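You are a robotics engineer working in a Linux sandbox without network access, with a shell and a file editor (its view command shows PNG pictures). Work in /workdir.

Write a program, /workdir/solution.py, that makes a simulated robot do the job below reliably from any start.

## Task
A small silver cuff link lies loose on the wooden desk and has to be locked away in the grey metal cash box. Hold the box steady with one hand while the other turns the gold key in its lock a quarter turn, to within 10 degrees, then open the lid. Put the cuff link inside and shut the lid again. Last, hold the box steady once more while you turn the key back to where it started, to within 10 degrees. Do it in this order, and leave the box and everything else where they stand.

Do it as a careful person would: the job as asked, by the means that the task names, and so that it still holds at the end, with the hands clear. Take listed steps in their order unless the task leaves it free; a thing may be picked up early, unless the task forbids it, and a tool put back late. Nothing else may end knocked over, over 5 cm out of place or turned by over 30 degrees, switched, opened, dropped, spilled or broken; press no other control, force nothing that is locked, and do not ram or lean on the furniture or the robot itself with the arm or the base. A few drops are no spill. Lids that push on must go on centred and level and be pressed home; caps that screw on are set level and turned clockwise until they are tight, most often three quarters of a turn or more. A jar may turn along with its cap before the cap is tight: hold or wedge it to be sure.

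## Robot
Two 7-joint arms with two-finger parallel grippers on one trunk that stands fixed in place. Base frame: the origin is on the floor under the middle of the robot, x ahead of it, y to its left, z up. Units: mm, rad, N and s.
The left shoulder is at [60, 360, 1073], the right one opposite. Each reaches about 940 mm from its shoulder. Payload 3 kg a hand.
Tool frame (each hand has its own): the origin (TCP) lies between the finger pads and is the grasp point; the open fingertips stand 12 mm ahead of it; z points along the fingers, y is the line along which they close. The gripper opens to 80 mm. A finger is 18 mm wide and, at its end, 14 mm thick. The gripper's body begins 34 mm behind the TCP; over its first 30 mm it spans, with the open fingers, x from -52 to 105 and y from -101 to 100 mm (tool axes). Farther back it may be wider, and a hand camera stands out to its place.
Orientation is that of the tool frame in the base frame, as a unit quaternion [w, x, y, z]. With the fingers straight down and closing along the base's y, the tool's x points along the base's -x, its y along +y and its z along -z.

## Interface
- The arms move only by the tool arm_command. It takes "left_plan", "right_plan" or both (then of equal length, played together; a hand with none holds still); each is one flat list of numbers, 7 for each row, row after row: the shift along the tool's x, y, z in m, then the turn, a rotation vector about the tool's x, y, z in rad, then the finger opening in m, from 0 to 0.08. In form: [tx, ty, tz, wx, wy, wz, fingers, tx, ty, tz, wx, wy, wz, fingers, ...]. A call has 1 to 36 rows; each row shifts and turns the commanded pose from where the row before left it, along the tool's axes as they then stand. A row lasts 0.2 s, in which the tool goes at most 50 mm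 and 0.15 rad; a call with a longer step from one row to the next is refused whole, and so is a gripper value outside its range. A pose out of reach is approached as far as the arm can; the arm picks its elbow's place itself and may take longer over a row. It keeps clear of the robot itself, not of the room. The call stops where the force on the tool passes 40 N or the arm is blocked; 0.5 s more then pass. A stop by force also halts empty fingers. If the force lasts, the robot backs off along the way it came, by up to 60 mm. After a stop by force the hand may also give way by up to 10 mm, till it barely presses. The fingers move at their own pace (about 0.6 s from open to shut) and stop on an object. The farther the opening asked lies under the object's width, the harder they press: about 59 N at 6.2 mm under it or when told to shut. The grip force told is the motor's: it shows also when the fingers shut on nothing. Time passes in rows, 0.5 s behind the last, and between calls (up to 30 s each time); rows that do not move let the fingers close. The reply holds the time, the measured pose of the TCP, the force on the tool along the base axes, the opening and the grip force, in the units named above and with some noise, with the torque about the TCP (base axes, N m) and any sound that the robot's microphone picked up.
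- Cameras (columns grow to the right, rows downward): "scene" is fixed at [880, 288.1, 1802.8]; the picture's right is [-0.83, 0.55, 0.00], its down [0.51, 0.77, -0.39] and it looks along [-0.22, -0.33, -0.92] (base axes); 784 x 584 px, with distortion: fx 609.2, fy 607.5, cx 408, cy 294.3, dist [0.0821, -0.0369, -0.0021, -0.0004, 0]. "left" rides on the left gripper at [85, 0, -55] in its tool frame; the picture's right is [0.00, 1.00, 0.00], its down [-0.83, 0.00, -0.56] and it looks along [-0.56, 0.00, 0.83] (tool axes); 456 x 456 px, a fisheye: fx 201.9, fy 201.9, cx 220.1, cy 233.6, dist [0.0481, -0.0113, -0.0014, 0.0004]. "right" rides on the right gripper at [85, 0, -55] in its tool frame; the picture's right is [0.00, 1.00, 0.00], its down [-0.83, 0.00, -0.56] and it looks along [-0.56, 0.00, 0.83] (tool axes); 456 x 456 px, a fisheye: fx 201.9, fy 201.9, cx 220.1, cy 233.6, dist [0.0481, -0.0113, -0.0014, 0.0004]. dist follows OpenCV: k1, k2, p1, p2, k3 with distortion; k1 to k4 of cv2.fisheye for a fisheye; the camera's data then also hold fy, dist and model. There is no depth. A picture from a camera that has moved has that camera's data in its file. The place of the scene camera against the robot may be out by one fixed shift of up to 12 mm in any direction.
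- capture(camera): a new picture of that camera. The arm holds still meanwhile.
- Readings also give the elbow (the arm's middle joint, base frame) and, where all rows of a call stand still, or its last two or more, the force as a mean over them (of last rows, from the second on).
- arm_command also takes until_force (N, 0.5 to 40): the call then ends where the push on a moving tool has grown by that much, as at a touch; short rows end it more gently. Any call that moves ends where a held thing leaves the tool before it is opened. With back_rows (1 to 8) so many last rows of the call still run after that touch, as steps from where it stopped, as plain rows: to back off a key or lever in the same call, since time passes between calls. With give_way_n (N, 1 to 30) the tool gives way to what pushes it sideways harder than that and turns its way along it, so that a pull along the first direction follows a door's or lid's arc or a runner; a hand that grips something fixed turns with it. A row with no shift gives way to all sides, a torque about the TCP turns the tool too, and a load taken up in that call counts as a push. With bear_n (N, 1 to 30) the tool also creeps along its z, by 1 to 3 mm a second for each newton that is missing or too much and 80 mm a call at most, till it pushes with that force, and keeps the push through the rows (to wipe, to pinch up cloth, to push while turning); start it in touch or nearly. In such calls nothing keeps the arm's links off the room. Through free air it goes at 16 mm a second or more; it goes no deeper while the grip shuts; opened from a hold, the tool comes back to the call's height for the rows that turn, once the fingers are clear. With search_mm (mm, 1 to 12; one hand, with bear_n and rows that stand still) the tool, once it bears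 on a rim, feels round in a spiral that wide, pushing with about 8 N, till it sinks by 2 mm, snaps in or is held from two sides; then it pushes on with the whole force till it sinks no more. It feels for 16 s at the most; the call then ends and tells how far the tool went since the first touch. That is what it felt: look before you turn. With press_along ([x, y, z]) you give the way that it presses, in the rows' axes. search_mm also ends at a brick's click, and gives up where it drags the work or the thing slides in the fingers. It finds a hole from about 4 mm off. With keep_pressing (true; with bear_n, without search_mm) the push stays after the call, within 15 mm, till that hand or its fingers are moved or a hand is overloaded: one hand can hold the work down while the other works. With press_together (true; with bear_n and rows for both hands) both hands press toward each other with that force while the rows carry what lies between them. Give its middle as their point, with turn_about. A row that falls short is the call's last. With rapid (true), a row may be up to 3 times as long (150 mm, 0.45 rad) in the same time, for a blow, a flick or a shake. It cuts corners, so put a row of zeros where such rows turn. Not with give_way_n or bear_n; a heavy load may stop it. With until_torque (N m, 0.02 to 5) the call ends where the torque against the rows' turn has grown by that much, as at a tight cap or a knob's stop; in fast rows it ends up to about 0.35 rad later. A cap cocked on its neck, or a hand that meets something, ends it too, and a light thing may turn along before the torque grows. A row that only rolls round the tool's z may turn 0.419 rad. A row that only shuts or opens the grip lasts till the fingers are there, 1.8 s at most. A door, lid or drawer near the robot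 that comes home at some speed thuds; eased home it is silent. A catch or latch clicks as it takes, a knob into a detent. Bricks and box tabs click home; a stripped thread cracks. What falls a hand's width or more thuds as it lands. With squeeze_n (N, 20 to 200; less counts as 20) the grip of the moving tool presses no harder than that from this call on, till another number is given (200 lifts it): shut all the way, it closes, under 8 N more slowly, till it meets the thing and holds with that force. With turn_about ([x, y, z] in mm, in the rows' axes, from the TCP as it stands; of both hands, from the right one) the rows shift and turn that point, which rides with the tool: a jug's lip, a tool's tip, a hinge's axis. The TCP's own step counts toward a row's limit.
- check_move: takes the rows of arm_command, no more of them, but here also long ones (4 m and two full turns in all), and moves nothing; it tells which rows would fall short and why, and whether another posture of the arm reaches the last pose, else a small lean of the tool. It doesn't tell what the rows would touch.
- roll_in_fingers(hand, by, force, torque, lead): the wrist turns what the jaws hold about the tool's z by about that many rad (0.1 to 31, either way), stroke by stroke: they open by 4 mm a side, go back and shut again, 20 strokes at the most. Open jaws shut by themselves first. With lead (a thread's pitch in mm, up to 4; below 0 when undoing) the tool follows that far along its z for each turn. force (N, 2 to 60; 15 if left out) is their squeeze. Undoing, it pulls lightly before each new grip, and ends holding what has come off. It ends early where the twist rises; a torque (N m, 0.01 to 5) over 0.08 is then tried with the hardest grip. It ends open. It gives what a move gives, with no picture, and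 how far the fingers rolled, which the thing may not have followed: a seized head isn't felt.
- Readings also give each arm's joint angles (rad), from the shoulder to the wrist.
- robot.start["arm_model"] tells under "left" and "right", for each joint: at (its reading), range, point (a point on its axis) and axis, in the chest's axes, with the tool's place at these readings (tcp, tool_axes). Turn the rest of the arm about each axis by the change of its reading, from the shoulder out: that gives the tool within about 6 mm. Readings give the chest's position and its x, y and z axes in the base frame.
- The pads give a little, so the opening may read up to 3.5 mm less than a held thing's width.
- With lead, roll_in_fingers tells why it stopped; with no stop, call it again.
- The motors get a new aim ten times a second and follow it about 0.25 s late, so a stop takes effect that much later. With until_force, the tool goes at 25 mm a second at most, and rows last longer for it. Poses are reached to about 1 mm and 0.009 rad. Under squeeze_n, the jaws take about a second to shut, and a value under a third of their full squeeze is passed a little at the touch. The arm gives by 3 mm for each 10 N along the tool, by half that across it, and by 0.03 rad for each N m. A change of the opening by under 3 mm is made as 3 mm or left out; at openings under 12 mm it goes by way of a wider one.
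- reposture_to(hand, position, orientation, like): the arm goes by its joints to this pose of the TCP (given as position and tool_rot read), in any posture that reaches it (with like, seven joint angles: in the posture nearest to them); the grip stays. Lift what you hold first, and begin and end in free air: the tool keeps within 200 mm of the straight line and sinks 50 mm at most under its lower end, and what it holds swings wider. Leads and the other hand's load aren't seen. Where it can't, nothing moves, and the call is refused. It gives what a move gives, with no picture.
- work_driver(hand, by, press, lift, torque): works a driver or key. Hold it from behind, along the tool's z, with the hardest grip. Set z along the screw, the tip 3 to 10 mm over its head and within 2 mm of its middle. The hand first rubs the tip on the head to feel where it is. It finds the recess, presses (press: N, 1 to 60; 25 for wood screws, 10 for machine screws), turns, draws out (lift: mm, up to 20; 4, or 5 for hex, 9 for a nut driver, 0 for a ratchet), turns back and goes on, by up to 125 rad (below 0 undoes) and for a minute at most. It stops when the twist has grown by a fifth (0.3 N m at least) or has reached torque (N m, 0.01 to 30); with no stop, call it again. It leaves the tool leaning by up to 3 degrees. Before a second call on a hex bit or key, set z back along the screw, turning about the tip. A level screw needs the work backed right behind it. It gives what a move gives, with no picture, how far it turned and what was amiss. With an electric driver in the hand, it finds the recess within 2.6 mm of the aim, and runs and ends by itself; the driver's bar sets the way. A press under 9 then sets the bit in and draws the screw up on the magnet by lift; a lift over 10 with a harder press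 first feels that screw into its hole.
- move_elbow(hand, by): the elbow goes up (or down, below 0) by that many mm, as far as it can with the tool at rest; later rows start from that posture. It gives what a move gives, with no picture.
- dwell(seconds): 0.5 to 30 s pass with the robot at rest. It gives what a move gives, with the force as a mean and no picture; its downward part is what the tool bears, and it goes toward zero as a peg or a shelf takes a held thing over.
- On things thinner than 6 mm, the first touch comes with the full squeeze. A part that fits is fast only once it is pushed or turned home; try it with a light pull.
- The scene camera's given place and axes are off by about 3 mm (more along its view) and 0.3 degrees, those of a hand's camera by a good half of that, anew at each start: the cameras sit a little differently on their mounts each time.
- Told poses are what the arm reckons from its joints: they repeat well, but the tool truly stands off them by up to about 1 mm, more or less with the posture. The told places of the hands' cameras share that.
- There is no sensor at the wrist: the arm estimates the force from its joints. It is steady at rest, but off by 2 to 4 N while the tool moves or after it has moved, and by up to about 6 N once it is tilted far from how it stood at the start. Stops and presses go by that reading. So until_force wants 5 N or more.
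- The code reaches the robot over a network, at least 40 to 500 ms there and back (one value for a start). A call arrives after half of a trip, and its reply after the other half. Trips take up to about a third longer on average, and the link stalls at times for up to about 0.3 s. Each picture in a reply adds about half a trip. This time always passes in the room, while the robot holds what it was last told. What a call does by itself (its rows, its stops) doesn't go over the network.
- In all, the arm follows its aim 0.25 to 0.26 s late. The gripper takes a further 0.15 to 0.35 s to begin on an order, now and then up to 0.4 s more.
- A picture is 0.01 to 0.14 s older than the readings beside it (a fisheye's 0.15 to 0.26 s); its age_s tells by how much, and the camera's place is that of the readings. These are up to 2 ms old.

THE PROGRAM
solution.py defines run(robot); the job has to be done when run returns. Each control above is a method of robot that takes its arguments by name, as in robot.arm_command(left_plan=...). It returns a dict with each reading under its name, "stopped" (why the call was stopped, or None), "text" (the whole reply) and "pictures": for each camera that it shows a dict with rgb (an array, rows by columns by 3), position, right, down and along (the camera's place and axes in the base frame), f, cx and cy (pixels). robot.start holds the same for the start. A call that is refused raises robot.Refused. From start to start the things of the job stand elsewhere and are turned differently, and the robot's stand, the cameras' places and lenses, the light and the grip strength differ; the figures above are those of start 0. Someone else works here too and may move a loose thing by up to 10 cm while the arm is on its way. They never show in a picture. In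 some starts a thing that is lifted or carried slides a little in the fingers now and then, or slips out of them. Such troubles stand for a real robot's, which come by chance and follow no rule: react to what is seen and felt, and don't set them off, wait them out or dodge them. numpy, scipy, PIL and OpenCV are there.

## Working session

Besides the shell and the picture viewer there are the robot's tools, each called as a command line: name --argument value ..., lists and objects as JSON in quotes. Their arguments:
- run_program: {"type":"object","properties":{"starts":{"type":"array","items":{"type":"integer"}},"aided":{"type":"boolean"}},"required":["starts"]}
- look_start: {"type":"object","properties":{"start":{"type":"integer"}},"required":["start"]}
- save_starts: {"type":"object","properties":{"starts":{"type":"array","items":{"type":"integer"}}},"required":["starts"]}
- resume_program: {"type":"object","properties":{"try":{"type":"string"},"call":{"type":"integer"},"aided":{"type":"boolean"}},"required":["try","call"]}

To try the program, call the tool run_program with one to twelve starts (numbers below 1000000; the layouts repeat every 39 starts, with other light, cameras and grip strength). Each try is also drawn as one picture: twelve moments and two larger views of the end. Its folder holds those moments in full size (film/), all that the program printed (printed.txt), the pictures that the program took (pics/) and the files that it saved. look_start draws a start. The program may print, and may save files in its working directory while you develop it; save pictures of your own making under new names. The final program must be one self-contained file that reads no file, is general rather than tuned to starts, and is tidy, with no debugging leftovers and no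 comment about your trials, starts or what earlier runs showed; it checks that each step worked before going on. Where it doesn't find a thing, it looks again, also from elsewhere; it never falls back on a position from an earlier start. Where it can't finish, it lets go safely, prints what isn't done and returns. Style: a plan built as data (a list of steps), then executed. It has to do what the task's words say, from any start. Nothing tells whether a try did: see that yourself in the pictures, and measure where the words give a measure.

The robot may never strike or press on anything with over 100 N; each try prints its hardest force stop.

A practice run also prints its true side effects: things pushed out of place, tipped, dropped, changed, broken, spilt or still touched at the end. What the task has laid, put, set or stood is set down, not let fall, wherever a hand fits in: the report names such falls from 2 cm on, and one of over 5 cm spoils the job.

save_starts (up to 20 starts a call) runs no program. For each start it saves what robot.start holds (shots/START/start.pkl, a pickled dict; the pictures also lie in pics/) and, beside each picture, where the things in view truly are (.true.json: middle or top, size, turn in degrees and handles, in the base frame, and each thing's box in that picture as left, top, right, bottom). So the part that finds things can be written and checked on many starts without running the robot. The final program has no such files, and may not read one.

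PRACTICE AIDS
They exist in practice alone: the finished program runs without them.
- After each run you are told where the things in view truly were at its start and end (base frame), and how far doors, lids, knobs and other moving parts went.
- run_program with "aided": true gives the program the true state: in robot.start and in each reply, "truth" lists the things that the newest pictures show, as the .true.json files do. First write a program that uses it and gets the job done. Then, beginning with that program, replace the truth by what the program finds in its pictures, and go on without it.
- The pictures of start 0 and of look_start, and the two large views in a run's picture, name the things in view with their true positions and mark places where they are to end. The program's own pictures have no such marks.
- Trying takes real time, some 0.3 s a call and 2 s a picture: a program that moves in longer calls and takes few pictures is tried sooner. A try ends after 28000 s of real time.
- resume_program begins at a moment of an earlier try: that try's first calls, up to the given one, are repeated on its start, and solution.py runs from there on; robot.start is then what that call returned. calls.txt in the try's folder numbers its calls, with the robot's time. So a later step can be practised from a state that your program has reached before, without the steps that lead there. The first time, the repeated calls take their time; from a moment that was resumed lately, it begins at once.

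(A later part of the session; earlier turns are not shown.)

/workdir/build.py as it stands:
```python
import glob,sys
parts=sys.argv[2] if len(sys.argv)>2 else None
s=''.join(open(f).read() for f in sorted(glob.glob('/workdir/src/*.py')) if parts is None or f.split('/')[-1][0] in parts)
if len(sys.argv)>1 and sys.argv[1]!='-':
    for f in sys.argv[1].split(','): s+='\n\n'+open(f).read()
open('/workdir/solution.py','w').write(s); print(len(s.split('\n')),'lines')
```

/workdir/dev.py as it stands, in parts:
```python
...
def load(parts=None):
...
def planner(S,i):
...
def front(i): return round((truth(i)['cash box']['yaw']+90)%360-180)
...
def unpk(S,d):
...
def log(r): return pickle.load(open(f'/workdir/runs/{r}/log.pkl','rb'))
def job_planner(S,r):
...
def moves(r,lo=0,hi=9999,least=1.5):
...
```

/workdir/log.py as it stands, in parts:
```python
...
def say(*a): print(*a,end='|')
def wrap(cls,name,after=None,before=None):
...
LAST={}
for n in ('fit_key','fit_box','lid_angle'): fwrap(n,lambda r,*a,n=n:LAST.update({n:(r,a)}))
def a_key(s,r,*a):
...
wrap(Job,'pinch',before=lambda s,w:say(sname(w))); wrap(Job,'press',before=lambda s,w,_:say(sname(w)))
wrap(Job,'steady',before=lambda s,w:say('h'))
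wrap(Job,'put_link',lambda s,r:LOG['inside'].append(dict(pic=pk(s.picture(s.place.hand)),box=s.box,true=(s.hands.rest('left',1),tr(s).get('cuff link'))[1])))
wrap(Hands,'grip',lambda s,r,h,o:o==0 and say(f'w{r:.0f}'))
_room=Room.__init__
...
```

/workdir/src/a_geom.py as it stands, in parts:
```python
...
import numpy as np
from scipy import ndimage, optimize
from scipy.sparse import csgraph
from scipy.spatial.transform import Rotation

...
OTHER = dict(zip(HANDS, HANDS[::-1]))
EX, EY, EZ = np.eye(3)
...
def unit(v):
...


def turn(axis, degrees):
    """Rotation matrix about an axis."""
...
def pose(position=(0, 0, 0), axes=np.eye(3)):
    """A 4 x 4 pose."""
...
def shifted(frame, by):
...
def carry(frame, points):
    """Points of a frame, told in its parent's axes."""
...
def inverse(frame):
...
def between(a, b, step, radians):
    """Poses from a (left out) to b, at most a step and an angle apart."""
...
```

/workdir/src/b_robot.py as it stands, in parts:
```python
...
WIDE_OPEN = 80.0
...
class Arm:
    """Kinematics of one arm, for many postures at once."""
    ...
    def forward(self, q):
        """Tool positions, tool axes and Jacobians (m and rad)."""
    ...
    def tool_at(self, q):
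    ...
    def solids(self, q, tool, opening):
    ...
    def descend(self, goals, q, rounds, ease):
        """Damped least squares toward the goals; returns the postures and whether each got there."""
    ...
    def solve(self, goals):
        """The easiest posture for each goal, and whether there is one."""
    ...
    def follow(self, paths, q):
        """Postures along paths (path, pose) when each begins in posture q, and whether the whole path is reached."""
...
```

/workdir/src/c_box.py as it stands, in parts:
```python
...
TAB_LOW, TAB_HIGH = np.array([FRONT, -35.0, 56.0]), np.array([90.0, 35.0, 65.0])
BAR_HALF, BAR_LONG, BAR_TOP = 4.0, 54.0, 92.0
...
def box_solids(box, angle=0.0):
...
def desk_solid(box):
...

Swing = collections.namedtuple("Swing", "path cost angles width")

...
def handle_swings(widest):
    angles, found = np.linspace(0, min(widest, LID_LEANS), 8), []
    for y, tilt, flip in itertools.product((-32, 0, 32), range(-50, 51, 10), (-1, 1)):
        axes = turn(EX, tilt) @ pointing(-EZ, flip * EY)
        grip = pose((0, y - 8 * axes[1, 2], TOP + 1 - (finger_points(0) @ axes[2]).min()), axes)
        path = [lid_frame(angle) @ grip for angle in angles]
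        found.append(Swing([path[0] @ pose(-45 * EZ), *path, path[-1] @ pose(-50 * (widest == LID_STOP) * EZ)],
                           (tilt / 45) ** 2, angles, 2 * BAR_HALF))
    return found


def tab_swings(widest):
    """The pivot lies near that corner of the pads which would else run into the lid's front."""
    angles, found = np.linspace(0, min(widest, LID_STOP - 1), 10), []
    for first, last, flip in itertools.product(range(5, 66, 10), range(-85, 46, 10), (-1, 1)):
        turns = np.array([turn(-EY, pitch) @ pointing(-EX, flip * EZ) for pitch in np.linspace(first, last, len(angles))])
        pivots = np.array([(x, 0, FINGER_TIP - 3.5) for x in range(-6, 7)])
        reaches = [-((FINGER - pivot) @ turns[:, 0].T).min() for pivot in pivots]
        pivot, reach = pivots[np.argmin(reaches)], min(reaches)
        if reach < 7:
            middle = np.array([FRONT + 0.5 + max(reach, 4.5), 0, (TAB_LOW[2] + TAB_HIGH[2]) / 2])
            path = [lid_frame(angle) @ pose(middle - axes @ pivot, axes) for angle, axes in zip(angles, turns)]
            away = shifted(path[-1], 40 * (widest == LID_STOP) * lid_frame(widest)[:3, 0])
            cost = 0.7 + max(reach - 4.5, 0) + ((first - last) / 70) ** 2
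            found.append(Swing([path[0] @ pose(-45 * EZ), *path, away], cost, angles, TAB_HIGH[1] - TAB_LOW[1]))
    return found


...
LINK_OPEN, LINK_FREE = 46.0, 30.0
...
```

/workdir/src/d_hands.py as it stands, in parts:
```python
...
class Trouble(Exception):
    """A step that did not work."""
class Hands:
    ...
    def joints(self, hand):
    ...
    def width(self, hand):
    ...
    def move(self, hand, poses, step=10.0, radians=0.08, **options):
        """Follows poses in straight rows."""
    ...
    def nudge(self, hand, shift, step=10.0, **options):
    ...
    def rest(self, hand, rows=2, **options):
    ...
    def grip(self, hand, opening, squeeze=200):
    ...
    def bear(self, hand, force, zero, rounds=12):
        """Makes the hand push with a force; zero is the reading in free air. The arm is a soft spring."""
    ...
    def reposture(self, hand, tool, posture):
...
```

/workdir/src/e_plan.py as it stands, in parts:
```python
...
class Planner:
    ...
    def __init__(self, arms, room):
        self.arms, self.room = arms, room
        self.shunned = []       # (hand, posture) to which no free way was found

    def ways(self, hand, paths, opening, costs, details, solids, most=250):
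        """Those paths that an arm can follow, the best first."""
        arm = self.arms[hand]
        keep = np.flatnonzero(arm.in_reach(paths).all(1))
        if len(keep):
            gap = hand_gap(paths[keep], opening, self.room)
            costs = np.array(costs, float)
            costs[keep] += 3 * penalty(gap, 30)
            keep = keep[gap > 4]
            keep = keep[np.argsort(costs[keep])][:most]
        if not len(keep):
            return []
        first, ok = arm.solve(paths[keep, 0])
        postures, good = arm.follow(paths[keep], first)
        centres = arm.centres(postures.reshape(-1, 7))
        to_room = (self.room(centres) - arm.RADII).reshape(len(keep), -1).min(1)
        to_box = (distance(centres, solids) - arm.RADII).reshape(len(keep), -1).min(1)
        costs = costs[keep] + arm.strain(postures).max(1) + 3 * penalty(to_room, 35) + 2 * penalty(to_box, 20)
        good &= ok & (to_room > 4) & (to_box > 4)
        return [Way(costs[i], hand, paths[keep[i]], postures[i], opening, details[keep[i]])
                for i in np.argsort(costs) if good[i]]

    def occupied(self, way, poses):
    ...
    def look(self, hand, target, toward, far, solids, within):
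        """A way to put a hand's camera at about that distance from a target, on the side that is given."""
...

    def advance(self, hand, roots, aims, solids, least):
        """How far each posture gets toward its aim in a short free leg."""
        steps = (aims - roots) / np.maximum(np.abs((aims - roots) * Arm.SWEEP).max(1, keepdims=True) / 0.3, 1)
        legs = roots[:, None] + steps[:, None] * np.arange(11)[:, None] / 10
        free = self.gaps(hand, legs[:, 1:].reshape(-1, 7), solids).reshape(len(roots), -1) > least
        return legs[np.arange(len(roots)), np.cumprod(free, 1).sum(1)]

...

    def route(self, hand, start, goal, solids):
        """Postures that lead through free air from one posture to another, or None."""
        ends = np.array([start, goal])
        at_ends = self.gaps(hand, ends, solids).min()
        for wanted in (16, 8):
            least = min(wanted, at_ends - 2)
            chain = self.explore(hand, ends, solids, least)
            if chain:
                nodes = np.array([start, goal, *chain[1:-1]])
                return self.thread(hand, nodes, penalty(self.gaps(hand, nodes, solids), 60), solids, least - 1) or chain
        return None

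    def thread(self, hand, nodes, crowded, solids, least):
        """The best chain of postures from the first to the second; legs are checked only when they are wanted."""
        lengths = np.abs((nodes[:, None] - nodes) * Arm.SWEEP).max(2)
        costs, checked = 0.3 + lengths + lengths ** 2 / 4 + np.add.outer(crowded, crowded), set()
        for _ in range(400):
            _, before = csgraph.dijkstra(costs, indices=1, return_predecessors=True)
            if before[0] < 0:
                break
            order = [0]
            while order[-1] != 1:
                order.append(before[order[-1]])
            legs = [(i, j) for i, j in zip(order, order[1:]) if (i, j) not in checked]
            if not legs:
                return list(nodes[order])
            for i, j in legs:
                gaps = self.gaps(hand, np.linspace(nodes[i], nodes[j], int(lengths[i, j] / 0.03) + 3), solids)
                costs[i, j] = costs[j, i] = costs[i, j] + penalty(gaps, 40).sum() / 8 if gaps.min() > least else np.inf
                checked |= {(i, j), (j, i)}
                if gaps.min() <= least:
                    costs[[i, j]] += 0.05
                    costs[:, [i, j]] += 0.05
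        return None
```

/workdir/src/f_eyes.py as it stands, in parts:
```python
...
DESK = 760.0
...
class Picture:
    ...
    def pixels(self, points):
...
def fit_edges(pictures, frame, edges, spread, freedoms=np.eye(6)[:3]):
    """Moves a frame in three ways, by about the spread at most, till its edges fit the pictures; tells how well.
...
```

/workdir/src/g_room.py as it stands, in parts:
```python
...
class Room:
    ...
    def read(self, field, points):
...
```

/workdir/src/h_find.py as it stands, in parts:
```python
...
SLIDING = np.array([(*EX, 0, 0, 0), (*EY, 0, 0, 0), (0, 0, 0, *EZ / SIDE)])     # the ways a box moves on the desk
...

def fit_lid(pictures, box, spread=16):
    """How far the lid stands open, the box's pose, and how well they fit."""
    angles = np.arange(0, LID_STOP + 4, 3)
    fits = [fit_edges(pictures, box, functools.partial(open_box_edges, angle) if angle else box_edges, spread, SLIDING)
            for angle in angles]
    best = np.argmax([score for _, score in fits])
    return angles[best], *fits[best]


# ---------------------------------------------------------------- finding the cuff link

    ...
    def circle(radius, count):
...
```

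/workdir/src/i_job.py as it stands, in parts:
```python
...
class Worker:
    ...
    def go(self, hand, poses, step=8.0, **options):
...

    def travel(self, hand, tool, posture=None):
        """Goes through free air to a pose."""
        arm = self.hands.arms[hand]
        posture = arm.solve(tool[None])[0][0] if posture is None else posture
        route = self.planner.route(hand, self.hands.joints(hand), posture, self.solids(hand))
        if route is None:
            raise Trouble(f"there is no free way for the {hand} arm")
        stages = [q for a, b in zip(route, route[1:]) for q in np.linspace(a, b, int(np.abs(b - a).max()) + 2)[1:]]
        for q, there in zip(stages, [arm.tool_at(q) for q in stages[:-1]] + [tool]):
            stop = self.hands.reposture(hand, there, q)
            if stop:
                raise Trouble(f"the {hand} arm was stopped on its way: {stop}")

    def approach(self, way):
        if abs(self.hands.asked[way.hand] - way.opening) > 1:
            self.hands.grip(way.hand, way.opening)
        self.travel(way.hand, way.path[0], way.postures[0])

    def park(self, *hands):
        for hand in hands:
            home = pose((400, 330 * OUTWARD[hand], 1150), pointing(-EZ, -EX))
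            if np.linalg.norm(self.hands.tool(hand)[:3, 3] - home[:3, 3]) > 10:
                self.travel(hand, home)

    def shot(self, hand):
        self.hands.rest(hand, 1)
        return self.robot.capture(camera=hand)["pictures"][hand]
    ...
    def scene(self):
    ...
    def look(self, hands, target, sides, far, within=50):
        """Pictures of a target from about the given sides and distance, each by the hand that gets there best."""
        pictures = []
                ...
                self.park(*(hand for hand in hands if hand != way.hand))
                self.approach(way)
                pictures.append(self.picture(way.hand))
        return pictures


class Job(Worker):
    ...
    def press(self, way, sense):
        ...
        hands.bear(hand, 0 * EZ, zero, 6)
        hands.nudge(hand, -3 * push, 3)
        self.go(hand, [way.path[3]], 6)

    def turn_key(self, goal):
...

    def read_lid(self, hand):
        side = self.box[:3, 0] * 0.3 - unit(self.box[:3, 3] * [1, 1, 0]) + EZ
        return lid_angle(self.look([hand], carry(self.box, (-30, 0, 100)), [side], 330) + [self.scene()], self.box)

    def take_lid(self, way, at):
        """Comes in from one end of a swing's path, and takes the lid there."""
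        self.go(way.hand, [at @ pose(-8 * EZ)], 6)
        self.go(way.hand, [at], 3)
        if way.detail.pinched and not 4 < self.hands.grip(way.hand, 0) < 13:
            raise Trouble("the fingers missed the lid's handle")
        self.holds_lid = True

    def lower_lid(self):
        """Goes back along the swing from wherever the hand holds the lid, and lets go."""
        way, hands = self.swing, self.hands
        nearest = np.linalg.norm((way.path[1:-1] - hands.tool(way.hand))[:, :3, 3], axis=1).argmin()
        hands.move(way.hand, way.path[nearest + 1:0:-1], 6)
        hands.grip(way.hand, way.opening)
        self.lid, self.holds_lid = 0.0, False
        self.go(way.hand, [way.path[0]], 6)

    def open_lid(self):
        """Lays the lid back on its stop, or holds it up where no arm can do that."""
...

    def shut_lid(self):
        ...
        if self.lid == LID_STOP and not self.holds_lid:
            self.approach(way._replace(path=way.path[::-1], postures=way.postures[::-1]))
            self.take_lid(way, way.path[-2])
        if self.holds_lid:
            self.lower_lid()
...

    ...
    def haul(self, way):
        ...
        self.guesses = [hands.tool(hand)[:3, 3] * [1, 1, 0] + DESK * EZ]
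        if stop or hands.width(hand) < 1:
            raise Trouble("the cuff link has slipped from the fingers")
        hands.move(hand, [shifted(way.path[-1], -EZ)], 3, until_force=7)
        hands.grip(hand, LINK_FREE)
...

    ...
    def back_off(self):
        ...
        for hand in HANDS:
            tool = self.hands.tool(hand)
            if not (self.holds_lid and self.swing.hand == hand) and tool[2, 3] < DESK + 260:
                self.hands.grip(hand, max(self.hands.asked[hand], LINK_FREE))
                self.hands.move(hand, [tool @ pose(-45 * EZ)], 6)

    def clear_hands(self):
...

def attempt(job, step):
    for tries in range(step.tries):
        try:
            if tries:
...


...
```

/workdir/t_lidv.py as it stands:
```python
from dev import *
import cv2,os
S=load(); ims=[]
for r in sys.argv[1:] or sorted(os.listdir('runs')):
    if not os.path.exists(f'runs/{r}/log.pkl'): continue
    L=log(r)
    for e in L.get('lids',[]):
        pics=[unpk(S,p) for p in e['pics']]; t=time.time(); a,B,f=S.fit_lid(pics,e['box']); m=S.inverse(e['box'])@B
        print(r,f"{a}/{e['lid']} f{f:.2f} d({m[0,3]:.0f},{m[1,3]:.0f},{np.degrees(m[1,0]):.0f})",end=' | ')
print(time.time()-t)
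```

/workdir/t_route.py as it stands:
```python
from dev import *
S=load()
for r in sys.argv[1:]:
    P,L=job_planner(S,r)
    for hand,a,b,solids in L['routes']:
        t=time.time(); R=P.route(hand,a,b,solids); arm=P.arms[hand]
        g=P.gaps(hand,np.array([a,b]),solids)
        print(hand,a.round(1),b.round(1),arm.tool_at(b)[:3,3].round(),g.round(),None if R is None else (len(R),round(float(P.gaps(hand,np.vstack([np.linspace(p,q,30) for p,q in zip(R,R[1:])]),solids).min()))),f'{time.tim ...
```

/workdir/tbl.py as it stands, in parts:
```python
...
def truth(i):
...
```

```bash
cd /workdir; python3 - <<'E'
p='src/e_plan.py'; s=open(p).read()
a=s.index('    def advance(self')
s=s[:a]+'''    def route(self, hand, start, goal, solids):
        """Postures that lead through free air from one posture to another, as roomily as may be; or None."""
        ends = np.array([start, goal])
        at_ends = self.gaps(hand, ends, solids) - 2

        def free(postures, wanted):
            near_ends = (at_ends + (wanted - 8) * apart(postures[..., None, :], ends)).min(-1)
            gaps = self.gaps(hand, postures.reshape(-1, 7), solids).reshape(near_ends.shape)
            return gaps > np.minimum(wanted, near_ends)

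        for wanted, rounds in ((45, 6), (28, 10), (16, 20), (8, 30)):
            chain = explore(self.arms[hand], ends, functools.partial(free, wanted=wanted), rounds)
            if chain:
                return straighten(chain, functools.partial(free, wanted=wanted))
        return None


def apart(a, b):
    return np.abs((a - b) * Arm.SWEEP).max(-1)


def advance(roots, aims, free):
    """How far each posture gets toward its aim in a short free leg."""
    steps = (aims - roots) / np.maximum(apart(aims, roots) / 0.3, 1)[:, None]
    legs = roots[:, None] + steps[:, None] * np.arange(11)[:, None] / 10
    return legs[np.arange(len(roots)), np.cumprod(free(legs[:, 1:]), 1).sum(1)]


def explore(arm, ends, free, rounds, count=24):
    """A chain of free legs between two postures, or None: a tree of chains grows from each till they meet."""
    trees, random = [[[q]] for q in ends], np.random.default_rng(rounds)
    for side in [1, 0] * rounds:
        tips, rivals = (np.array([chain[-1] for chain in trees[k]]) for k in (side, 1 - side))
        picks = np.int32(len(tips) * random.random(count) ** 0.5)
        tcp, axes, _ = arm.forward(tips[picks])
        shifts = random.normal(size=tcp.shape) + 2 * random.random((count, 1)) * (EZ - EX / 2 - axes[..., 2])
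        aims = arm.descend(np.array(list(map(pose, tcp + 90 * unit(shifts), axes))), tips[picks], 7, 0)[0]
        aims[::3] = (tips[picks] + random.normal(size=aims.shape) / 3 / arm.SWEEP)[::3]
        chains, aims, nearest = [trees[side][i] for i in picks], aims.clip(arm.low + 0.06, arm.high - 0.06), None
        while chains:
            roots = np.array([chain[-1] for chain in chains])
            reached = advance(roots, aims, free)
            met = np.flatnonzero(apart(reached, aims) < 1e-6)
            if nearest is not None and len(met):
                return (chains[met[0]] + trees[1 - side][nearest[met[0]]][::-1])[::1 - 2 * side]
            moved = np.flatnonzero(apart(reached, roots) > 0.05)
            chains = [chains[i] + [reached[i]] for i in moved]
            trees[side] += chains
            nearest = np.abs((reached[moved, None] - rivals) * arm.SWEEP).sum(2).argmin(1)
            aims = rivals[nearest]
    return None


def straighten(chain, free):
    """The same chain with the postures left out that can be passed by."""
    route, at = chain[:1], 0
    while at < len(chain) - 1:
        at = next((k for k in range(len(chain) - 1, at + 1, -1)
                   if free(np.linspace(route[-1], chain[k], int(apart(route[-1], chain[k]) / 0.03) + 3)).all()), at + 1)
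        route.append(chain[at])
    return route
'''
open(p,'w').write(s)
p='src/a_geom.py'; s=open(p).read()
s=s.replace("from scipy import ndimage, optimize\nfrom scipy.sparse import csgraph\n","from scipy import ndimage\n")
open(p,'w').write(s)
E
grep -n "optimize\|csgraph" src/*; python3 t_route.py 029_start6
```

```text
right [0.1 1.2 0.2 0.9 0.6 1.4 1.7] [-0.   0.7  0.3  1.7  1.   0.6 -0.6] [ 760. -124.  876.] [24. 23.] (5, 23) 0.6s
left [ 0.5  0.8 -0.1  1.4  0.1  0.9  1.5] [-0.5  1.   0.5  1.5  1.2  1.4 -0.8] [745. 244. 899.] [29. 17.] (5, 17) 0.2s
right [ 0.1 -0.7 -0.   2.5 -0.   1.3  0.1] [ 0.1  1.2  0.3  0.9  0.4  1.4 -1.4] [747. -69. 829.] [288.  18.] (5, 16) 2.4s
right [ 0.1 -0.7 -0.   2.5 -0.   1.3  0.1] [ 0.1  1.2  0.3  0.9  0.4  1.4 -1.4] [746. -70. 829.] [287.  17.] (6, 16) 2.4s
right [ 0.1  0.7  0.3  1.6  0.3  0.6 -2.4] [ 0.1  1.2  0.3  0.9  0.4  1.4 -1.4] [746. -69. 829.] [27. 18.] (6, 16) 1.7s
right [ 0.1 -0.7 -0.   2.5 -0.   1.3  0.1] [ 0.1  1.1  0.2  1.1  0.5  1.2 -1.5] [743. -69. 831.] [289.  18.] (5, 16) 2.6s
```

```bash
cd /workdir; cat > t_route2.py <<'E'
from dev import *
S=load()
for r in sys.argv[1:]:
    P,L=job_planner(S,r); T=[e for e in L['trace']]; B=L['job']['box']; last=None; cur=None; out=[]
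    for e in T+[dict(call='x')]:
        if cur and (e['call']!='reposture_to' or e['hand']!=cur['h']):
            h=cur['h']; o=S.OTHER[h]; s=cur['s']; qo=np.array(s[o+'_joint angles']); arm=P.arms[h]
            lid={t['name']:t for t in s.get('truth',[])}.get('cash box lid',{}).get('now',0)
            sol=S.box_solids(B,lid)+[S.desk_solid(B)]+P.arms[o].solids(qo,P.arms[o].tool_at(qo),80)
            Q=[np.array(s[h+'_joint angles'])]+cur['q']; t=time.time(); R=P.route(h,Q[0],Q[-1],sol); t=time.time()-t
            f=lambda R:(len(R)-1,sum(np.abs(b-a).max() for a,b in zip(R,R[1:])),np.minimum(P.gaps(h,np.vstack([np.linspace(p,q,int(np.abs(p-q).max()/.03)+2) for p,q in zip(R,R[1:])]),sol),40).mean())
            if R is None: print('none')
            else: out.append([*f(Q),*f(R),sum(int(np.abs(b-a).max())+1 for a,b in zip(R,R[1:])),t])
            cur=None
        if e['call']=='reposture_to' and last:
            cur=cur or dict(h=e['hand'],s=last,q=[]); cur['q'].append(e['like'] and np.array(e['like']))
        if 'left_position' in e: last=e
    print(len(out),np.mean(out,0).round(1),np.max(out,0).round(1))
E
python3 t_route2.py 029_start6 029_start4
```

```text
67 [ 2.5  1.7 38.8  1.8  1.8 38.9  2.9  0.1] [ 5.   4.3 40.   5.   4.6 40.   7.   0.9]
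39 [ 2.6  1.9 39.   1.6  2.  38.6  2.8  0.1] [ 5.   3.9 40.   3.   4.7 40.   5.   0.2]
```

```bash
cd /workdir; python3 - <<'E'
p='src/e_plan.py'; s=open(p).read()
s=s.replace('''        good &= ok & (to_room > 4) & (to_box > 4)
''','''        good &= ok & (to_room > 4) & (to_box > 4)
        for posture in self.shunned[hand]:
            good &= apart(first, posture) > 0.25
''')
s=s.replace("self.shunned = []       # (hand, posture) to which no free way was found","self.shunned = collections.defaultdict(list)    # for each hand, postures that it could not get to")
open(p,'w').write(s)
p='src/h_find.py'; s=open(p).read()
a=s.index('def fit_lid('); b=s.index('# ---------------------------------------------------------------- finding the cuff link')
s=s[:a]+'''def fit_lid(pictures, box):
    """How far the lid stands open, and the box's pose if that is clearly another than the given one."""
    models = {0: box_edges} | {angle: functools.partial(open_box_edges, angle) for angle in range(45, 106, 4)}
    fits = {angle: fit_edges(pictures, box, edges, 16, SLIDING) for angle, edges in models.items()}
    angle = max(fits, key=lambda angle: fits[angle][1])
    moved, fit = fits[angle]
    return angle, moved if fit > fit_edges(pictures, box, models[angle], 3, SLIDING)[1] + 0.08 else box


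'''+s[b:]
open(p,'w').write(s)
p='src/i_job.py'; s=open(p).read()
a=s.index('    def travel(self'); b=s.index('    def approach(self')
s=s[:a]+'''    def travel(self, hand, tool, posture=None):
        """Goes through free air to a pose. A posture that it does not get to is not chosen again in this step."""
        arm, shunned = self.hands.arms[hand], self.planner.shunned[hand]
        posture = arm.solve(tool[None])[0][0] if posture is None else posture
        shunned.append(posture)
        route = self.planner.route(hand, self.hands.joints(hand), posture, self.solids(hand))
        if route is None:
            raise Trouble(f"there is no free way for the {hand} arm")
        stages = [q for a, b in zip(route, route[1:]) for q in np.linspace(a, b, int(np.abs(b - a).max()) + 2)[1:]]
        for q, there in zip(stages, [arm.tool_at(q) for q in stages[:-1]] + [tool]):
            stop = self.hands.reposture(hand, there, q)
            if stop:
                raise Trouble(f"the {hand} arm was stopped on its way: {stop}")
        shunned.pop()

    def retreat(self, hand):
        """Draws a hand back from whatever it is close to, in the direction that leaves most room."""
        tool, posture, solids = self.hands.tool(hand), self.hands.joints(hand), self.solids(hand)
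        if self.planner.gaps(hand, posture[None], solids)[0] < 10:
            ways = [EZ, *(turn(EZ, heading) @ EX / 2 + EZ / 2 - tool[:3, 2] for heading in range(0, 360, 90))]
            paths = np.array([between(tool, shifted(tool, 40 * way), 9, 1) for way in [-tool[:3, 2], *unit(ways)]])
            postures, good = self.hands.arms[hand].follow(paths, np.tile(posture, (len(paths), 1)))
            gaps = self.planner.gaps(hand, postures.reshape(-1, 7), solids).reshape(len(paths), -1)
            self.hands.move(hand, paths[(3 * gaps.min(1) + gaps.mean(1) + 100 * good).argmax()], 6)

'''+s[b:]
s=s.replace('''        hands.nudge(hand, -3 * push, 3)
''','''        hands.nudge(hand, -3 * push, 3)
        hands.bear(self.hold.hand, -18 * EZ, self.free_force, 3)
''')
a=s.index('    def read_lid(self'); b=s.index('    def lower_lid(self')
s=s[:a]+'''    def read_lid(self, hand):
        side = self.box[:3, 0] * 0.3 - unit(self.box[:3, 3] * [1, 1, 0]) + EZ
        pictures = self.look([hand], carry(self.box, (-30, 0, 100)), [side], 330) + [self.scene()]
        angle, self.box = fit_lid(pictures, self.box)
        return angle

    def take_lid(self, way):
        """Comes in along the first leg of a swing's path, and grips the lid; the tab softly, so that it can pivot."""
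        self.approach(way)
        self.go(way.hand, [shifted(way.path[1], 10 * unit((way.path[0] - way.path[1])[:3, 3]))], 6)
        self.go(way.hand, [way.path[1]], 3)
        self.hands.grip(way.hand, 0, way.detail.squeeze)
        self.hands.rest(way.hand)
        if abs(self.hands.width(way.hand) - way.detail.width) > 4.5:
            raise Trouble("the fingers missed the lid")
        self.holds_lid = True

'''+s[b:]
s=s.replace('''        self.approach(way)
        self.take_lid(way, way.path[1])
''','''        self.take_lid(way)
''')
s=s.replace('''            self.approach(way._replace(path=way.path[::-1], postures=way.postures[::-1]))
            self.take_lid(way, way.path[-2])
''','''            self.take_lid(way._replace(path=way.path[::-1], postures=way.postures[::-1]))
''')
s=s.replace('''            tool = self.hands.tool(hand)
            if not (self.holds_lid and self.swing.hand == hand) and tool[2, 3] < DESK + 260:
                self.hands.grip(hand, max(self.hands.asked[hand], LINK_FREE))
                self.hands.move(hand, [tool @ pose(-45 * EZ)], 6)
''','''            if not (self.holds_lid and self.swing.hand == hand):
                if self.hands.asked[hand] < LINK_FREE:
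                    self.hands.grip(hand, max(self.hands.width(hand) + 14, LINK_FREE).clip(0, WIDE_OPEN))
                self.retreat(hand)
''').replace("max(self.hands.width(hand) + 14, LINK_FREE).clip(0, WIDE_OPEN)","np.clip(self.hands.width(hand) + 14, LINK_FREE, WIDE_OPEN)")
s=s.replace('''def attempt(job, step):
''','''def attempt(job, step):
    job.planner.shunned.clear()
''')
open(p,'w').write(s)
p='src/c_box.py'; s=open(p).read()
s=s.replace('"path cost angles width")','"path cost angles width squeeze")').replace("angles, 2 * BAR_HALF))","angles, 2 * BAR_HALF, 200))").replace("TAB_HIGH[1] - TAB_LOW[1]))","2 * TAB_HIGH[1], 25))")
open(p,'w').write(s)
E
sed -i 's/a,B,f=S.fit_lid(pics,e\[.box.\])/a,B=S.fit_lid(pics,e["box"]); f=0/; s/ f{f:.2f}//' t_lidv.py; python3 t_lidv.py | sed 's/0[0-9][0-9]_start/s/g'
```

```text
s0 105/105.0 d(0,0,-0) | s0 0/-0.0 d(0,0,-0) | s4 105/105.0 d(-5,-10,-9) | s4 105/105.0 d(-5,-10,-9) | s1 105/105.0 d(0,0,0) | s1 0/-0.0 d(0,0,0) | s2 77/76.6 d(-9,-0,-1) | s7 105/105.0 d(0,0,-0) | s7 105/105.0 d(0,0,-0) | s7 105/105.0 d(0,0,-0) | s7 105/105.0 d(0,0,-0) | s11 65/66.1 d(0,0,0) | s11 0/-0.0 d(0,0,0) | s18 0/-0.0 d(0,0,-0) | s18 0/-0.0 d(0,0,-0) | s25 65/64.3 d(-17,0,0) | s25 0/-0.0 d(-16,4,1) | s25 0/-0.0 d(-16,4,1) | s25 0/-0.0 d(-16,4,1) | s32 105/105.0 d(-18,6,-5) | s32 0/-0.0 d(-16,23,1) | s32 0/-0.0 d(-16,23,1) | s32 0/-0.0 d(-16,23,1) | s4 0/-0.0 d(-23,7,6) | s4 45/-0.0 d(0,0,-0) | s4 61/-0.0 d(0,0,-0) | s4 45/-0.0 d(0,0,-0) | s4 61/-0.0 d(0,0,-0) | s4 45/-0.0 d(0,0,-0) | s7 105/105.0 d(0,0,0) | s7 0/-0.0 d(0,0,0) | s4 0/-0.0 d(-23,3,7) | s4 0/-0.0 d(-22,1,5) | s4 0/-0.0 d(-22,1,6) | s6 101/105.0 d(0,0,0) | s6 0/-0.0 d(0,0,0) | 7.174137115478516
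```

```bash
cd /workdir; python3 - <<'E'
p='src/i_job.py'; s=open(p).read()
s=s.replace('''    def park(self''','''    def go_back(self, way):
        """Goes back along a way, from wherever the hand is on it, to where it took hold."""
        nearest = np.linalg.norm((way.path[1:-1] - self.hands.tool(way.hand))[:, :3, 3], axis=1).argmin()
        self.hands.move(way.hand, way.path[nearest + 1:0:-1], 6)

    def park(self''')
a=s.index('    def lower_lid(self'); b=s.index('    def open_lid(self')
s=s[:a]+'''    def lower_lid(self):
        way = self.swing
        self.go_back(way)
        self.hands.grip(way.hand, way.opening)
        self.lid, self.holds_lid = 0.0, False
        self.go(way.hand, [way.path[0]], 6)

'''+s[b:]
s=s.replace('''        if stop or hands.width(hand) < 1:
            raise Trouble("the cuff link has slipped from the fingers")
''','''        hands.rest(hand, 4 if stop else 1)
        if hands.width(hand) < 1:
            raise Trouble("the cuff link has slipped from the fingers")
        if stop:
            self.planner.shunned[hand].append(way.postures[0])
            self.guesses = [spot]
            self.go_back(way)
            raise Trouble(f"the hand with the cuff link was stopped: {stop}")
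''')
open(p,'w').write(s)
p='log.py'; s=open(p).read()
s=s.replace("'lid_angle'","'fit_lid'").replace("lambda s,r,h,o:o==0","lambda s,r,h,o,*a:o==0")
s=s.replace("wrap(Job,'steady',before=lambda s,w:say('h'))","wrap(Job,'steady',before=lambda s,w:say('h'))")
open(p,'w').write(s)
E
python3 build.py log.py; python3 -c "import solution"
```

```text
1701 lines
```

run_program --starts '[4,25,32,8,13]' --aided true

```text
start 4: the program ran to its end; ended at 635 s after 404 calls; force stops 0; side effects: none; picture: runs/031_start4/film.png
truly, at the start (base frame, mm): cash box middle [707.0, 129.0, 787.0], turned -81.0 degrees; cash box key middle [611.0, 114.0, 793.0], turned to 0.0 degrees (shut 0.0, open 90.0); cash box lid middle [705.0, 129.0, 837.0], turned to -0.0 degrees (shut 0.0, open 105.0); cuff link middle [625.0, 313.0, 768.0], turned -122.0 degrees; hole punch lever middle [685.0, -280.0, 818.0], turned to -0.0 degrees (shut 0.0, open 16.0); hole punch middle [695.0, -280.0, 779.0], turned -90.0 degrees
truly, at the end (base frame, mm): cash box middle [712.0, 130.0, 787.0], turned -81.0 degrees; cash box key middle [615.0, 115.0, 794.0], turned to 0.0 degrees (shut 0.0, open 90.0); cash box lid middle [710.0, 130.0, 837.0], turned to -0.0 degrees (shut 0.0, open 105.0); hole punch lever middle [685.0, -280.0, 818.0], turned to -0.0 degrees (shut 0.0, open 16.0)
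truly, parts that move: cash box key turns from 0 (shut) to 90 (open) degrees: 0 at the start, 0 to 90 on the way, 0 at the end; cash box lid turns from 0 (shut) to 105 (open) degrees: -0 at the start, -0 to 105 on the way, -0 at the end; hole punch lever turns from 0 (shut) to 16 (open) degrees: -0 at the start, -0 to -0 on the way, -0 at the end; adding machine plus key slides from 0 (shut) to 4 (open) mm: -0 at the start, -0 to -0 on the way, -0 at the end; adding machine minus key slides from 0 (shut) to 4 (open) mm: -0 at the start, -0 to -0 on the way, -0 at the end; adding machine times key slides from 0 (shut) to 4 (open) mm: -0 at the start, -0 to -0 on the way, -0 at the end; adding machine clear key slides from 0 (shut) to 4 (open) mm: -0 at the start, -0 to -0 on the way, -0 at the end; adding machine three key slides from 0 (shut) to 4 (open) mm: -0 at the start, -0 to -0 on the way, -0 at the end
L5 18@-3,-1 11|L5 14@343,56 13|L3 20@1,-0|L3 3@318,189|L3 2@295,51|k1/0|h|lP-5>30=30|w3|k28/28|lO148=48|k50/51|h|rE170=70|k76/76|rE196=96|k90/90|[417s]|lT105 l|w70|lid105/105.0|top94|L1 59@-0,2|w17|w70|lid0/-0.0|[539s]|k89/90|h|rP30>-30=29|w2|k0/0|[635s]|The cuff link is locked away.

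start 25: the program ran to its end; ended at 666 s after 412 calls; force stops 0; side effects: none; picture: runs/031_start25/film.png
truly, at the start (base frame, mm): cash box middle [657.0, -197.0, 787.0], turned -121.0 degrees; cash box key middle [573.0, -147.0, 793.0], turned to 0.0 degrees (shut 0.0, open 90.0); cash box lid middle [655.0, -196.0, 837.0], turned to -0.0 degrees (shut 0.0, open 105.0); cuff link middle [795.0, 22.0, 768.0], turned 70.0 degrees; hole punch lever middle [428.0, -399.0, 818.0], turned to -0.0 degrees (shut 0.0, open 16.0); hole punch middle [435.0, -407.0, 779.0], turned -135.0 degrees
truly, at the end (base frame, mm): cash box middle [658.0, -198.0, 787.0], turned -121.0 degrees; cash box key middle [575.0, -148.0, 793.0], turned to 0.0 degrees (shut 0.0, open 90.0); cash box lid middle [656.0, -197.0, 837.0], turned to -0.0 degrees (shut 0.0, open 105.0); hole punch lever middle [428.0, -399.0, 818.0], turned to -0.0 degrees (shut 0.0, open 16.0); hole punch middle [435.0, -407.0, 779.0], turned -135.0 degrees
truly, parts that move: cash box key turns from 0 (shut) to 90 (open) degrees: 0 at the start, 0 to 90 on the way, 0 at the end; cash box lid turns from 0 (shut) to 105 (open) degrees: -0 at the start, -0 to 105 on the way, -0 at the end; hole punch lever turns from 0 (shut) to 16 (open) degrees: -0 at the start, -0 to -0 on the way, -0 at the end; adding machine plus key slides from 0 (shut) to 4 (open) mm: -0 at the start, -0 to -0 on the way, -0 at the end; adding machine minus key slides from 0 (shut) to 4 (open) mm: -0 at the start, -0 to -0 on the way, -0 at the end; adding machine times key slides from 0 (shut) to 4 (open) mm: -0 at the start, -0 to -0 on the way, -0 at the end; slides drawer slides from 0 (shut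) to 150 (open) mm: 0 at the start, 0 to 0 on the way, 0 at the end; top drawer slides from 0 (shut) to 315 (open) mm: 0 at the start, 0 to 0 on the way, 0 at the end
L5 32@-6,-2 9|L5 32@-9,-7 10|L3 54@-1,-0 2|k1/0|h|lP25>30=30|w2|k30/29|lO150=51|k47/47|lO157=58|k59/61|h|lE179=80|k82/79|lE197=97|k90/90|[436s]|rT105 r|w70|lid105/105.0(3,1,-0)|top94|L1 48@-10,-0|w17|w70|lid0/-0.0|[564s]|k90/90|h|lP30>-30=30|w2|k0/0(-3,-1,0)|[666s]|The cuff link is locked away.

start 32: the program ran to its end; ended at 710 s after 443 calls; force stops 1, the hardest at 40 N; side effects: none; picture: runs/031_start32/film.png
truly, at the start (base frame, mm): cash box middle [664.0, 6.0, 787.0], turned -61.0 degrees; cash box key middle [579.0, -41.0, 793.0], turned to 0.0 degrees (shut 0.0, open 90.0); cash box lid middle [662.0, 5.0, 837.0], turned to -0.0 degrees (shut 0.0, open 105.0); cuff link middle [638.0, 443.0, 768.0], turned 63.0 degrees; hole punch lever middle [635.0, -280.0, 818.0], turned to -0.0 degrees (shut 0.0, open 16.0); gift receipt card middle [710.0, 200.0, 760.0], turned -93.0 degrees; invoice card middle [710.0, 345.0, 760.0], turned -86.0 degrees
truly, at the end (base frame, mm): cash box middle [670.0, 10.0, 787.0], turned -61.0 degrees; cash box key middle [585.0, -39.0, 793.0], turned to 0.0 degrees (shut 0.0, open 90.0); cash box lid middle [668.0, 8.0, 837.0], turned to -0.0 degrees (shut 0.0, open 105.0); hole punch lever middle [635.0, -280.0, 818.0], turned to -0.0 degrees (shut 0.0, open 16.0)
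truly, parts that move: cash box key turns from 0 (shut) to 90 (open) degrees: 0 at the start, 0 to 90 on the way, 0 at the end; cash box lid turns from 0 (shut) to 105 (open) degrees: -0 at the start, -0 to 105 on the way, -0 at the end; hole punch lever turns from 0 (shut) to 16 (open) degrees: -0 at the start, -0 to -0 on the way, -0 at the end; adding machine plus key slides from 0 (shut) to 4 (open) mm: -0 at the start, -0 to -0 on the way, -0 at the end; adding machine minus key slides from 0 (shut) to 4 (open) mm: -0 at the start, -0 to -0 on the way, -0 at the end; adding machine times key slides from 0 (shut) to 4 (open) mm: -0 at the start, -0 to -0 on the way, -0 at the end; adding machine three key slides from 0 (shut) to 4 (open) mm: -0 at the start, -0 to -0 on the way, -0 at the end; adding machine clear key slides from 0 (shut) to 4 (open) mm: -0 at the start, -0 to -0 on the way, -0 at the end
L5 59@-6,-6 21|L5 28@400,-765 14|L3 64@-1,-0 2|k0/0|h|lP20>25=25|w2|k23/24(-3,-1,1)|lO138=38|k34/34|lO144=45|k49/52(-3,-1,1)|h|rE169=69|k72/72(-3,0,-0)|rE197=97|k90/90(-3,-0,0)|[398s]|lT105 l|w70|lid105/105.0(4,2,0)|top94|L1 54@-8,-5|w17|w70|lid0/-0.0(5,-0,-1)|[525s]|k90/90|h|lP25>-25=40|w20|k39/40(-3,-1,0)|h|lP5>-5=-5|w2|k0/0|[710s]|The cuff link is locked away.

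start 8: the program ran to its end; ended at 639 s after 405 calls; force stops 0; side effects: none; picture: runs/031_start8/film.png
truly, at the start (base frame, mm): cash box middle [823.0, 17.0, 786.0], turned -166.0 degrees; cash box key middle [799.0, 112.0, 793.0], turned to 0.0 degrees (shut 0.0, open 90.0); cash box lid middle [822.0, 19.0, 836.0], turned to -0.0 degrees (shut 0.0, open 105.0); cuff link middle [638.0, 373.0, 768.0], turned -66.0 degrees; hole punch lever middle [685.0, -230.0, 818.0], turned to -0.0 degrees (shut 0.0, open 16.0)
truly, at the end (base frame, mm): cash box middle [822.0, 18.0, 787.0], turned -166.0 degrees; cash box key middle [798.0, 112.0, 793.0], turned to 0.0 degrees (shut 0.0, open 90.0); cash box lid middle [821.0, 20.0, 836.0], turned to -0.0 degrees (shut 0.0, open 105.0); hole punch lever middle [685.0, -230.0, 818.0], turned to -0.0 degrees (shut 0.0, open 16.0)
truly, parts that move: cash box key turns from 0 (shut) to 90 (open) degrees: 0 at the start, 0 to 90 on the way, 0 at the end; cash box lid turns from 0 (shut) to 105 (open) degrees: -0 at the start, -0 to 105 on the way, -0 at the end; hole punch lever turns from 0 (shut) to 16 (open) degrees: -0 at the start, -0 to -0 on the way, -0 at the end; adding machine plus key slides from 0 (shut) to 4 (open) mm: -0 at the start, -0 to -0 on the way, -0 at the end; adding machine minus key slides from 0 (shut) to 4 (open) mm: -0 at the start, -0 to -0 on the way, -0 at the end; adding machine times key slides from 0 (shut) to 4 (open) mm: -0 at the start, -0 to -0 on the way, -0 at the end; adding machine clear key slides from 0 (shut) to 4 (open) mm: -0 at the start, -0 to -0 on the way, -0 at the end; adding machine three key slides from 0 (shut) to 4 (open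) mm: -0 at the start, -0 to -0 on the way, -0 at the end
L5 39@-8,-1 15|L5 13@334,45 12|L3 34@-3,1|k0/0|h|lP25>25=25|w2|k25/25|lO145=45|k52/55|h|lE172=73|k82/83|lE197=98|k90/90|[361s]|rH105 l|w8|lid105/105.0|top94|L1 30@-1,10|w17|Trying to put the cuff link in the box: the cuff link has slipped from the fingers
L3 48@-1,-1 4|top94|L1 37@2,7|w17|w8|lid0/-0.0|[519s]|k89/90|h|lP25>-25=39|w20|k0/0|[639s]|The cuff link is locked away.

start 13: the program ran to its end; ended at 498 s after 316 calls; force stops 0; side effects: none; picture: runs/031_start13/film.png
truly, at the start (base frame, mm): cash box middle [738.0, -11.0, 786.0], turned -27.0 degrees; cash box lid middle [737.0, -13.0, 836.0], turned to -0.0 degrees (shut 0.0, open 105.0); cuff link middle [700.0, 441.0, 768.0], turned 141.0 degrees
truly, at the end (base frame, mm): cash box middle [737.0, -13.0, 787.0], turned -26.0 degrees; cash box key middle [693.0, -101.0, 793.0], turned to 0.0 degrees (shut 0.0, open 90.0); cash box lid middle [736.0, -15.0, 836.0], turned to -0.0 degrees (shut 0.0, open 105.0); hole punch lever middle [685.0, -280.0, 818.0], turned to -0.0 degrees (shut 0.0, open 16.0)
truly, parts that move: cash box lid turns from 0 (shut) to 105 (open) degrees: -0 at the start, -0 to 105 on the way, -0 at the end; cash box key turns from 0 (shut) to 90 (open) degrees: 0 at the start, 0 to 87.9 on the way, 0 at the end; hole punch lever turns from 0 (shut) to 16 (open) degrees: -0 at the start, -0 to -0 on the way, -0 at the end; adding machine plus key slides from 0 (shut) to 4 (open) mm: -0 at the start, -0 to -0 on the way, -0 at the end; adding machine minus key slides from 0 (shut) to 4 (open) mm: -0 at the start, -0 to -0 on the way, -0 at the end; adding machine times key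 slides from 0 (shut) to 4 (open) mm: -0 at the start, -0 to -0 on the way, -0 at the end; adding machine clear key slides from 0 (shut) to 4 (open) mm: -0 at the start, -0 to -0 on the way, -0 at the end; adding machine three key slides from 0 (shut) to 4 (open) mm: -0 at the start, -0 to -0 on the way, -0 at the end
L5 29@-7,-8 13|L5 15@264,-76 9|L3 26@-1,-0|k0/0|h|rP15>30=30|w2|k31/29|h|rE156=56|k59/60|rE179=80|k86/88|[282s]|lH105 l|w8|lid105/105.0|top264|L1 35@-2,-4|w17|w8|lid0/-0.0|[398s]|k88/88|h|rP30>-30=28|w2|k0/0|[498s]|The cuff link is locked away.
```

```bash
cd /workdir; ls runs | tail -6; cp -r src src_bak2; cat > t_tmp.py <<'E'
from dev import *
import cv2,os
S=load()
ims=[];n=0
for r in sorted(os.listdir('runs')):
    if not r.startswith(tuple(sys.argv[1:])): continue
    L=log(r)
    for e in L.get('inside',[]):
        P=unpk(S,e['pic']); im=np.uint8(P.rgb).copy(); t=e['true']
        if t:
            u,v=P.pixels(np.array(t['centre'],float)); cv2.circle(im,(int(u),int(v)),22,(255,0,0),1)
            print(r,S.carry(S.inverse(e['box']),t['centre']).round())
        cv2.putText(im,r,(5,20),0,.6,(255,255,0),2); ims.append(im)
while len(ims)%3: ims.append(0*ims[0])
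cv2.imwrite('v/inside.png',np.vstack([np.hstack(ims[i:i+3]) for i in range(0,len(ims),3)])[...,::-1])
E
python3 t_tmp.py 031; python3 -c "
from dev import *
for r in ('031_start4','031_start32'): print(r); moves(r,least=2.5)"
```

```text
030_start4
031_start13
031_start25
031_start32
031_start4
031_start8
031_start4
031_start32
253 r move<nudge<press d [0, 0, 0] lid -0.0 F [0, 0, 6] [-3, -1, 1] stopped in row 1 (right hand):
288 l move<go<open_lid d [3, 3, 0] lid 84.1 F [1, -5, 4] [1, -2, -2] Traceback (most recent call last):
  File "/workdir/t_tmp.py", line 15, in <module>
    cv2.imwrite('v/inside.png',np.vstack([np.hstack(ims[i:i+3]) for i in range(0,len(ims),3)])[...,::-1])
                               ~~~~~~~~~^^^^^^^^^^^^^^^^^^^^^^^^^^^^^^^^^^^^^^^^^^^^^^^^^^^^^^
    return _nx.concatenate(arrs, 0, dtype=dtype, casting=casting)
           ~~~~~~~~~~~~~~~^^^^^^^^^^^^^^^^^^^^^^^^^^^^^^^^^^^^^^^
ValueError: need at least one array to concatenate
```

View /workdir/v/inside.png

```text
The path /workdir/v/inside.png does not exist. Please provide a valid path.
```

```bash
cd /workdir; cat t_key.py; sed -i "s/^wrap(Job,'put_link',lambda s,r:/wrap(Job,'haul',lambda s,r,*a:/" log.py; python3 - <<'E'
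from dev import *
for i in range(39):
    t=truth(i); b=t['cash box']['centre']; c=t['cuff link']['centre']
    print(f"{i}: f{front(i)} b({b[0]:.0f},{b[1]:.0f}) l({c[0]:.0f},{c[1]:.0f})",end=' | ')
E
sed -n '/^def tab_swings/,/^# ---/p' src_bak1/c_box.py
```

```text
from dev import *
S=load()
for i in map(int,sys.argv[1:]):
    P=planner(S,i); B=true_box(S,i); t=time.time(); out=f'{i:2} x{B[0,3]:.0f} f{front(i):4}'
    for a,g in ((0,90),(90,0)):
        s=np.sign(g-a); h=None; out+=' ||'
        for n in range(9):
            k,h=P.key(B,a,g,h)
            if k is None: out+=' NONE'; break
            d=k.detail; H=S.inverse(B)@h.path[-1]
            if d.push is None: out+=f' {k.hand[0]}P{d.rolls[0]}>{d.rolls[1]}l{d.rolls[2]}{"io"[d.rolls[3]>0]}'
            else:
                n=d.path[1][:3,:3].T@d.push; mid=d.path[1][:3,:3].T@(S.KEY-d.path[1][:3,3])
                out+=f' {k.hand[0]}{"E" if n[2]>.9 else "O" if n[1]*mid[1]>0 else "I"}{np.degrees(np.arctan2(d.push[1],d.push[2]))%360:.0f}t{-np.degrees(np.arcsin(d.push[0])):.0f}'
            out+=f'={d.end:.0f}(h{H[0,3]:.0f})'; a=d.end
            if s*(a-g)>=-3: break
    print(out,f'{time.time()-t:.0f}s',flush=True)
0: f119 b(793,6) l(663,377) | 1: f-83 b(775,-13) l(668,479) | 2: f-178 b(848,-31) l(635,232) | 3: f-71 b(809,-27) l(636,118) | 4: f-171 b(707,129) l(625,313) | 5: f-25 b(741,14) l(659,454) | 6: f-87 b(723,58) l(697,232) | 7: f77 b(742,19) l(639,507) | 8: f104 b(823,17) l(638,373) | 9: f-131 b(831,55) l(699,382) | 10: f-7 b(713,4) l(572,300) | 11: f92 b(764,24) l(696,385) | 12: f-94 b(841,75) l(624,204) | 13: f-117 b(738,-11) l(700,441) | 14: f68 b(866,-5) l(684,196) | 15: f-115 b(806,1) l(598,362) | 16: f20 b(750,73) l(680,323) | 17: f96 b(820,-22) l(581,210) | 18: f108 b(895,-44) l(695,121) | 19: f162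 b(848,-6) l(635,435) | 20: f80 b(761,-65) l(648,227) | 21: f-106 b(755,-41) l(672,435) | 22: f-92 b(756,36) l(741,167) | 23: f-98 b(792,-48) l(742,360) | 24: f130 b(809,-11) l(723,448) | 25: f149 b(657,-197) l(795,22) | 26: f135 b(840,38) l(638,160) | 27: f12 b(791,97) l(668,236) | 28: f127 b(705,8) l(625,473) | 29: f111 b(751,4) l(624,221) | 30: f151 b(678,68) l(587,400) | 31: f-75 b(718,48) l(703,518) | 32: f-151 b(664,6) l(638,443) | 33: f81 b(857,-64) l(682,429) | 34: f39 b(733,40) l(702,489) | 35: f-108 b(748,3) l(661,191) | 36: f-112 b(704,-29) l(649,153) | 37: f-87 b(831,22) l(597,403) | 38: f-94 b(796,59) l(648,479) | def tab_swings(widest):
    """Once the lid is ajar, the finger dips in under its rim, and it may then slide along to the lid's corner."""
    full, found = widest == LID_STOP, []
    angles = np.array([-1.5, 6, 14, 22, *np.linspace(33, widest - 7 * full, 5)])
    lids = [lid_frame(angle) for angle in angles]
    for side, reach, first, last, tilt, flip in itertools.product(
            (-1, 1), (23, 100), (15, 28, 42), (-12, 0, 15) if full else (-45, -25, -5), range(-60, 61, 15), (-1, 1)):
        path = []
        for angle, lid in zip(angles, lids):
            pitch = np.interp(angle, (6, 14, 22, 33, angles[-1]), (first, 32, 32, 8, last))
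            slant = np.interp(angle, (6, angles[-1]), (np.clip(tilt, -40, 40), tilt))
            axes = turn(-EY, pitch) @ turn(EZ, slant) @ pointing(-EX, flip * EY)
            corner = FINGER_WIDE / 2 * abs(np.sin(np.radians(slant)))
            deep = np.interp(angle, (14, 22), (6.8 / np.cos(np.radians(pitch)) - corner, 24 - corner / 2))
            pad = np.array([0, -np.sign(axes[2, 1]) * WIDE_OPEN / 2, FINGER_TIP - deep / np.cos(np.radians(slant))])
            edge = np.array([TAB_HIGH[0], side * np.interp(angle, (33, 55), (23, reach)), TAB_LOW[2]])
            path.append(lid @ pose(edge - axes @ pad, axes))
        cost = 1.2 + (tilt / 50) ** 2 + ((first - 25) / 30) ** 2 + (last / 45) ** 2 + reach / 200
        found.append(Swing([path[0] @ pose(-45 * EZ), *path, path[-1] @ pose(-50 * full * EZ)], cost, angles, False))
    return found


# ---------------------------------------------------------------- the cuff link
```

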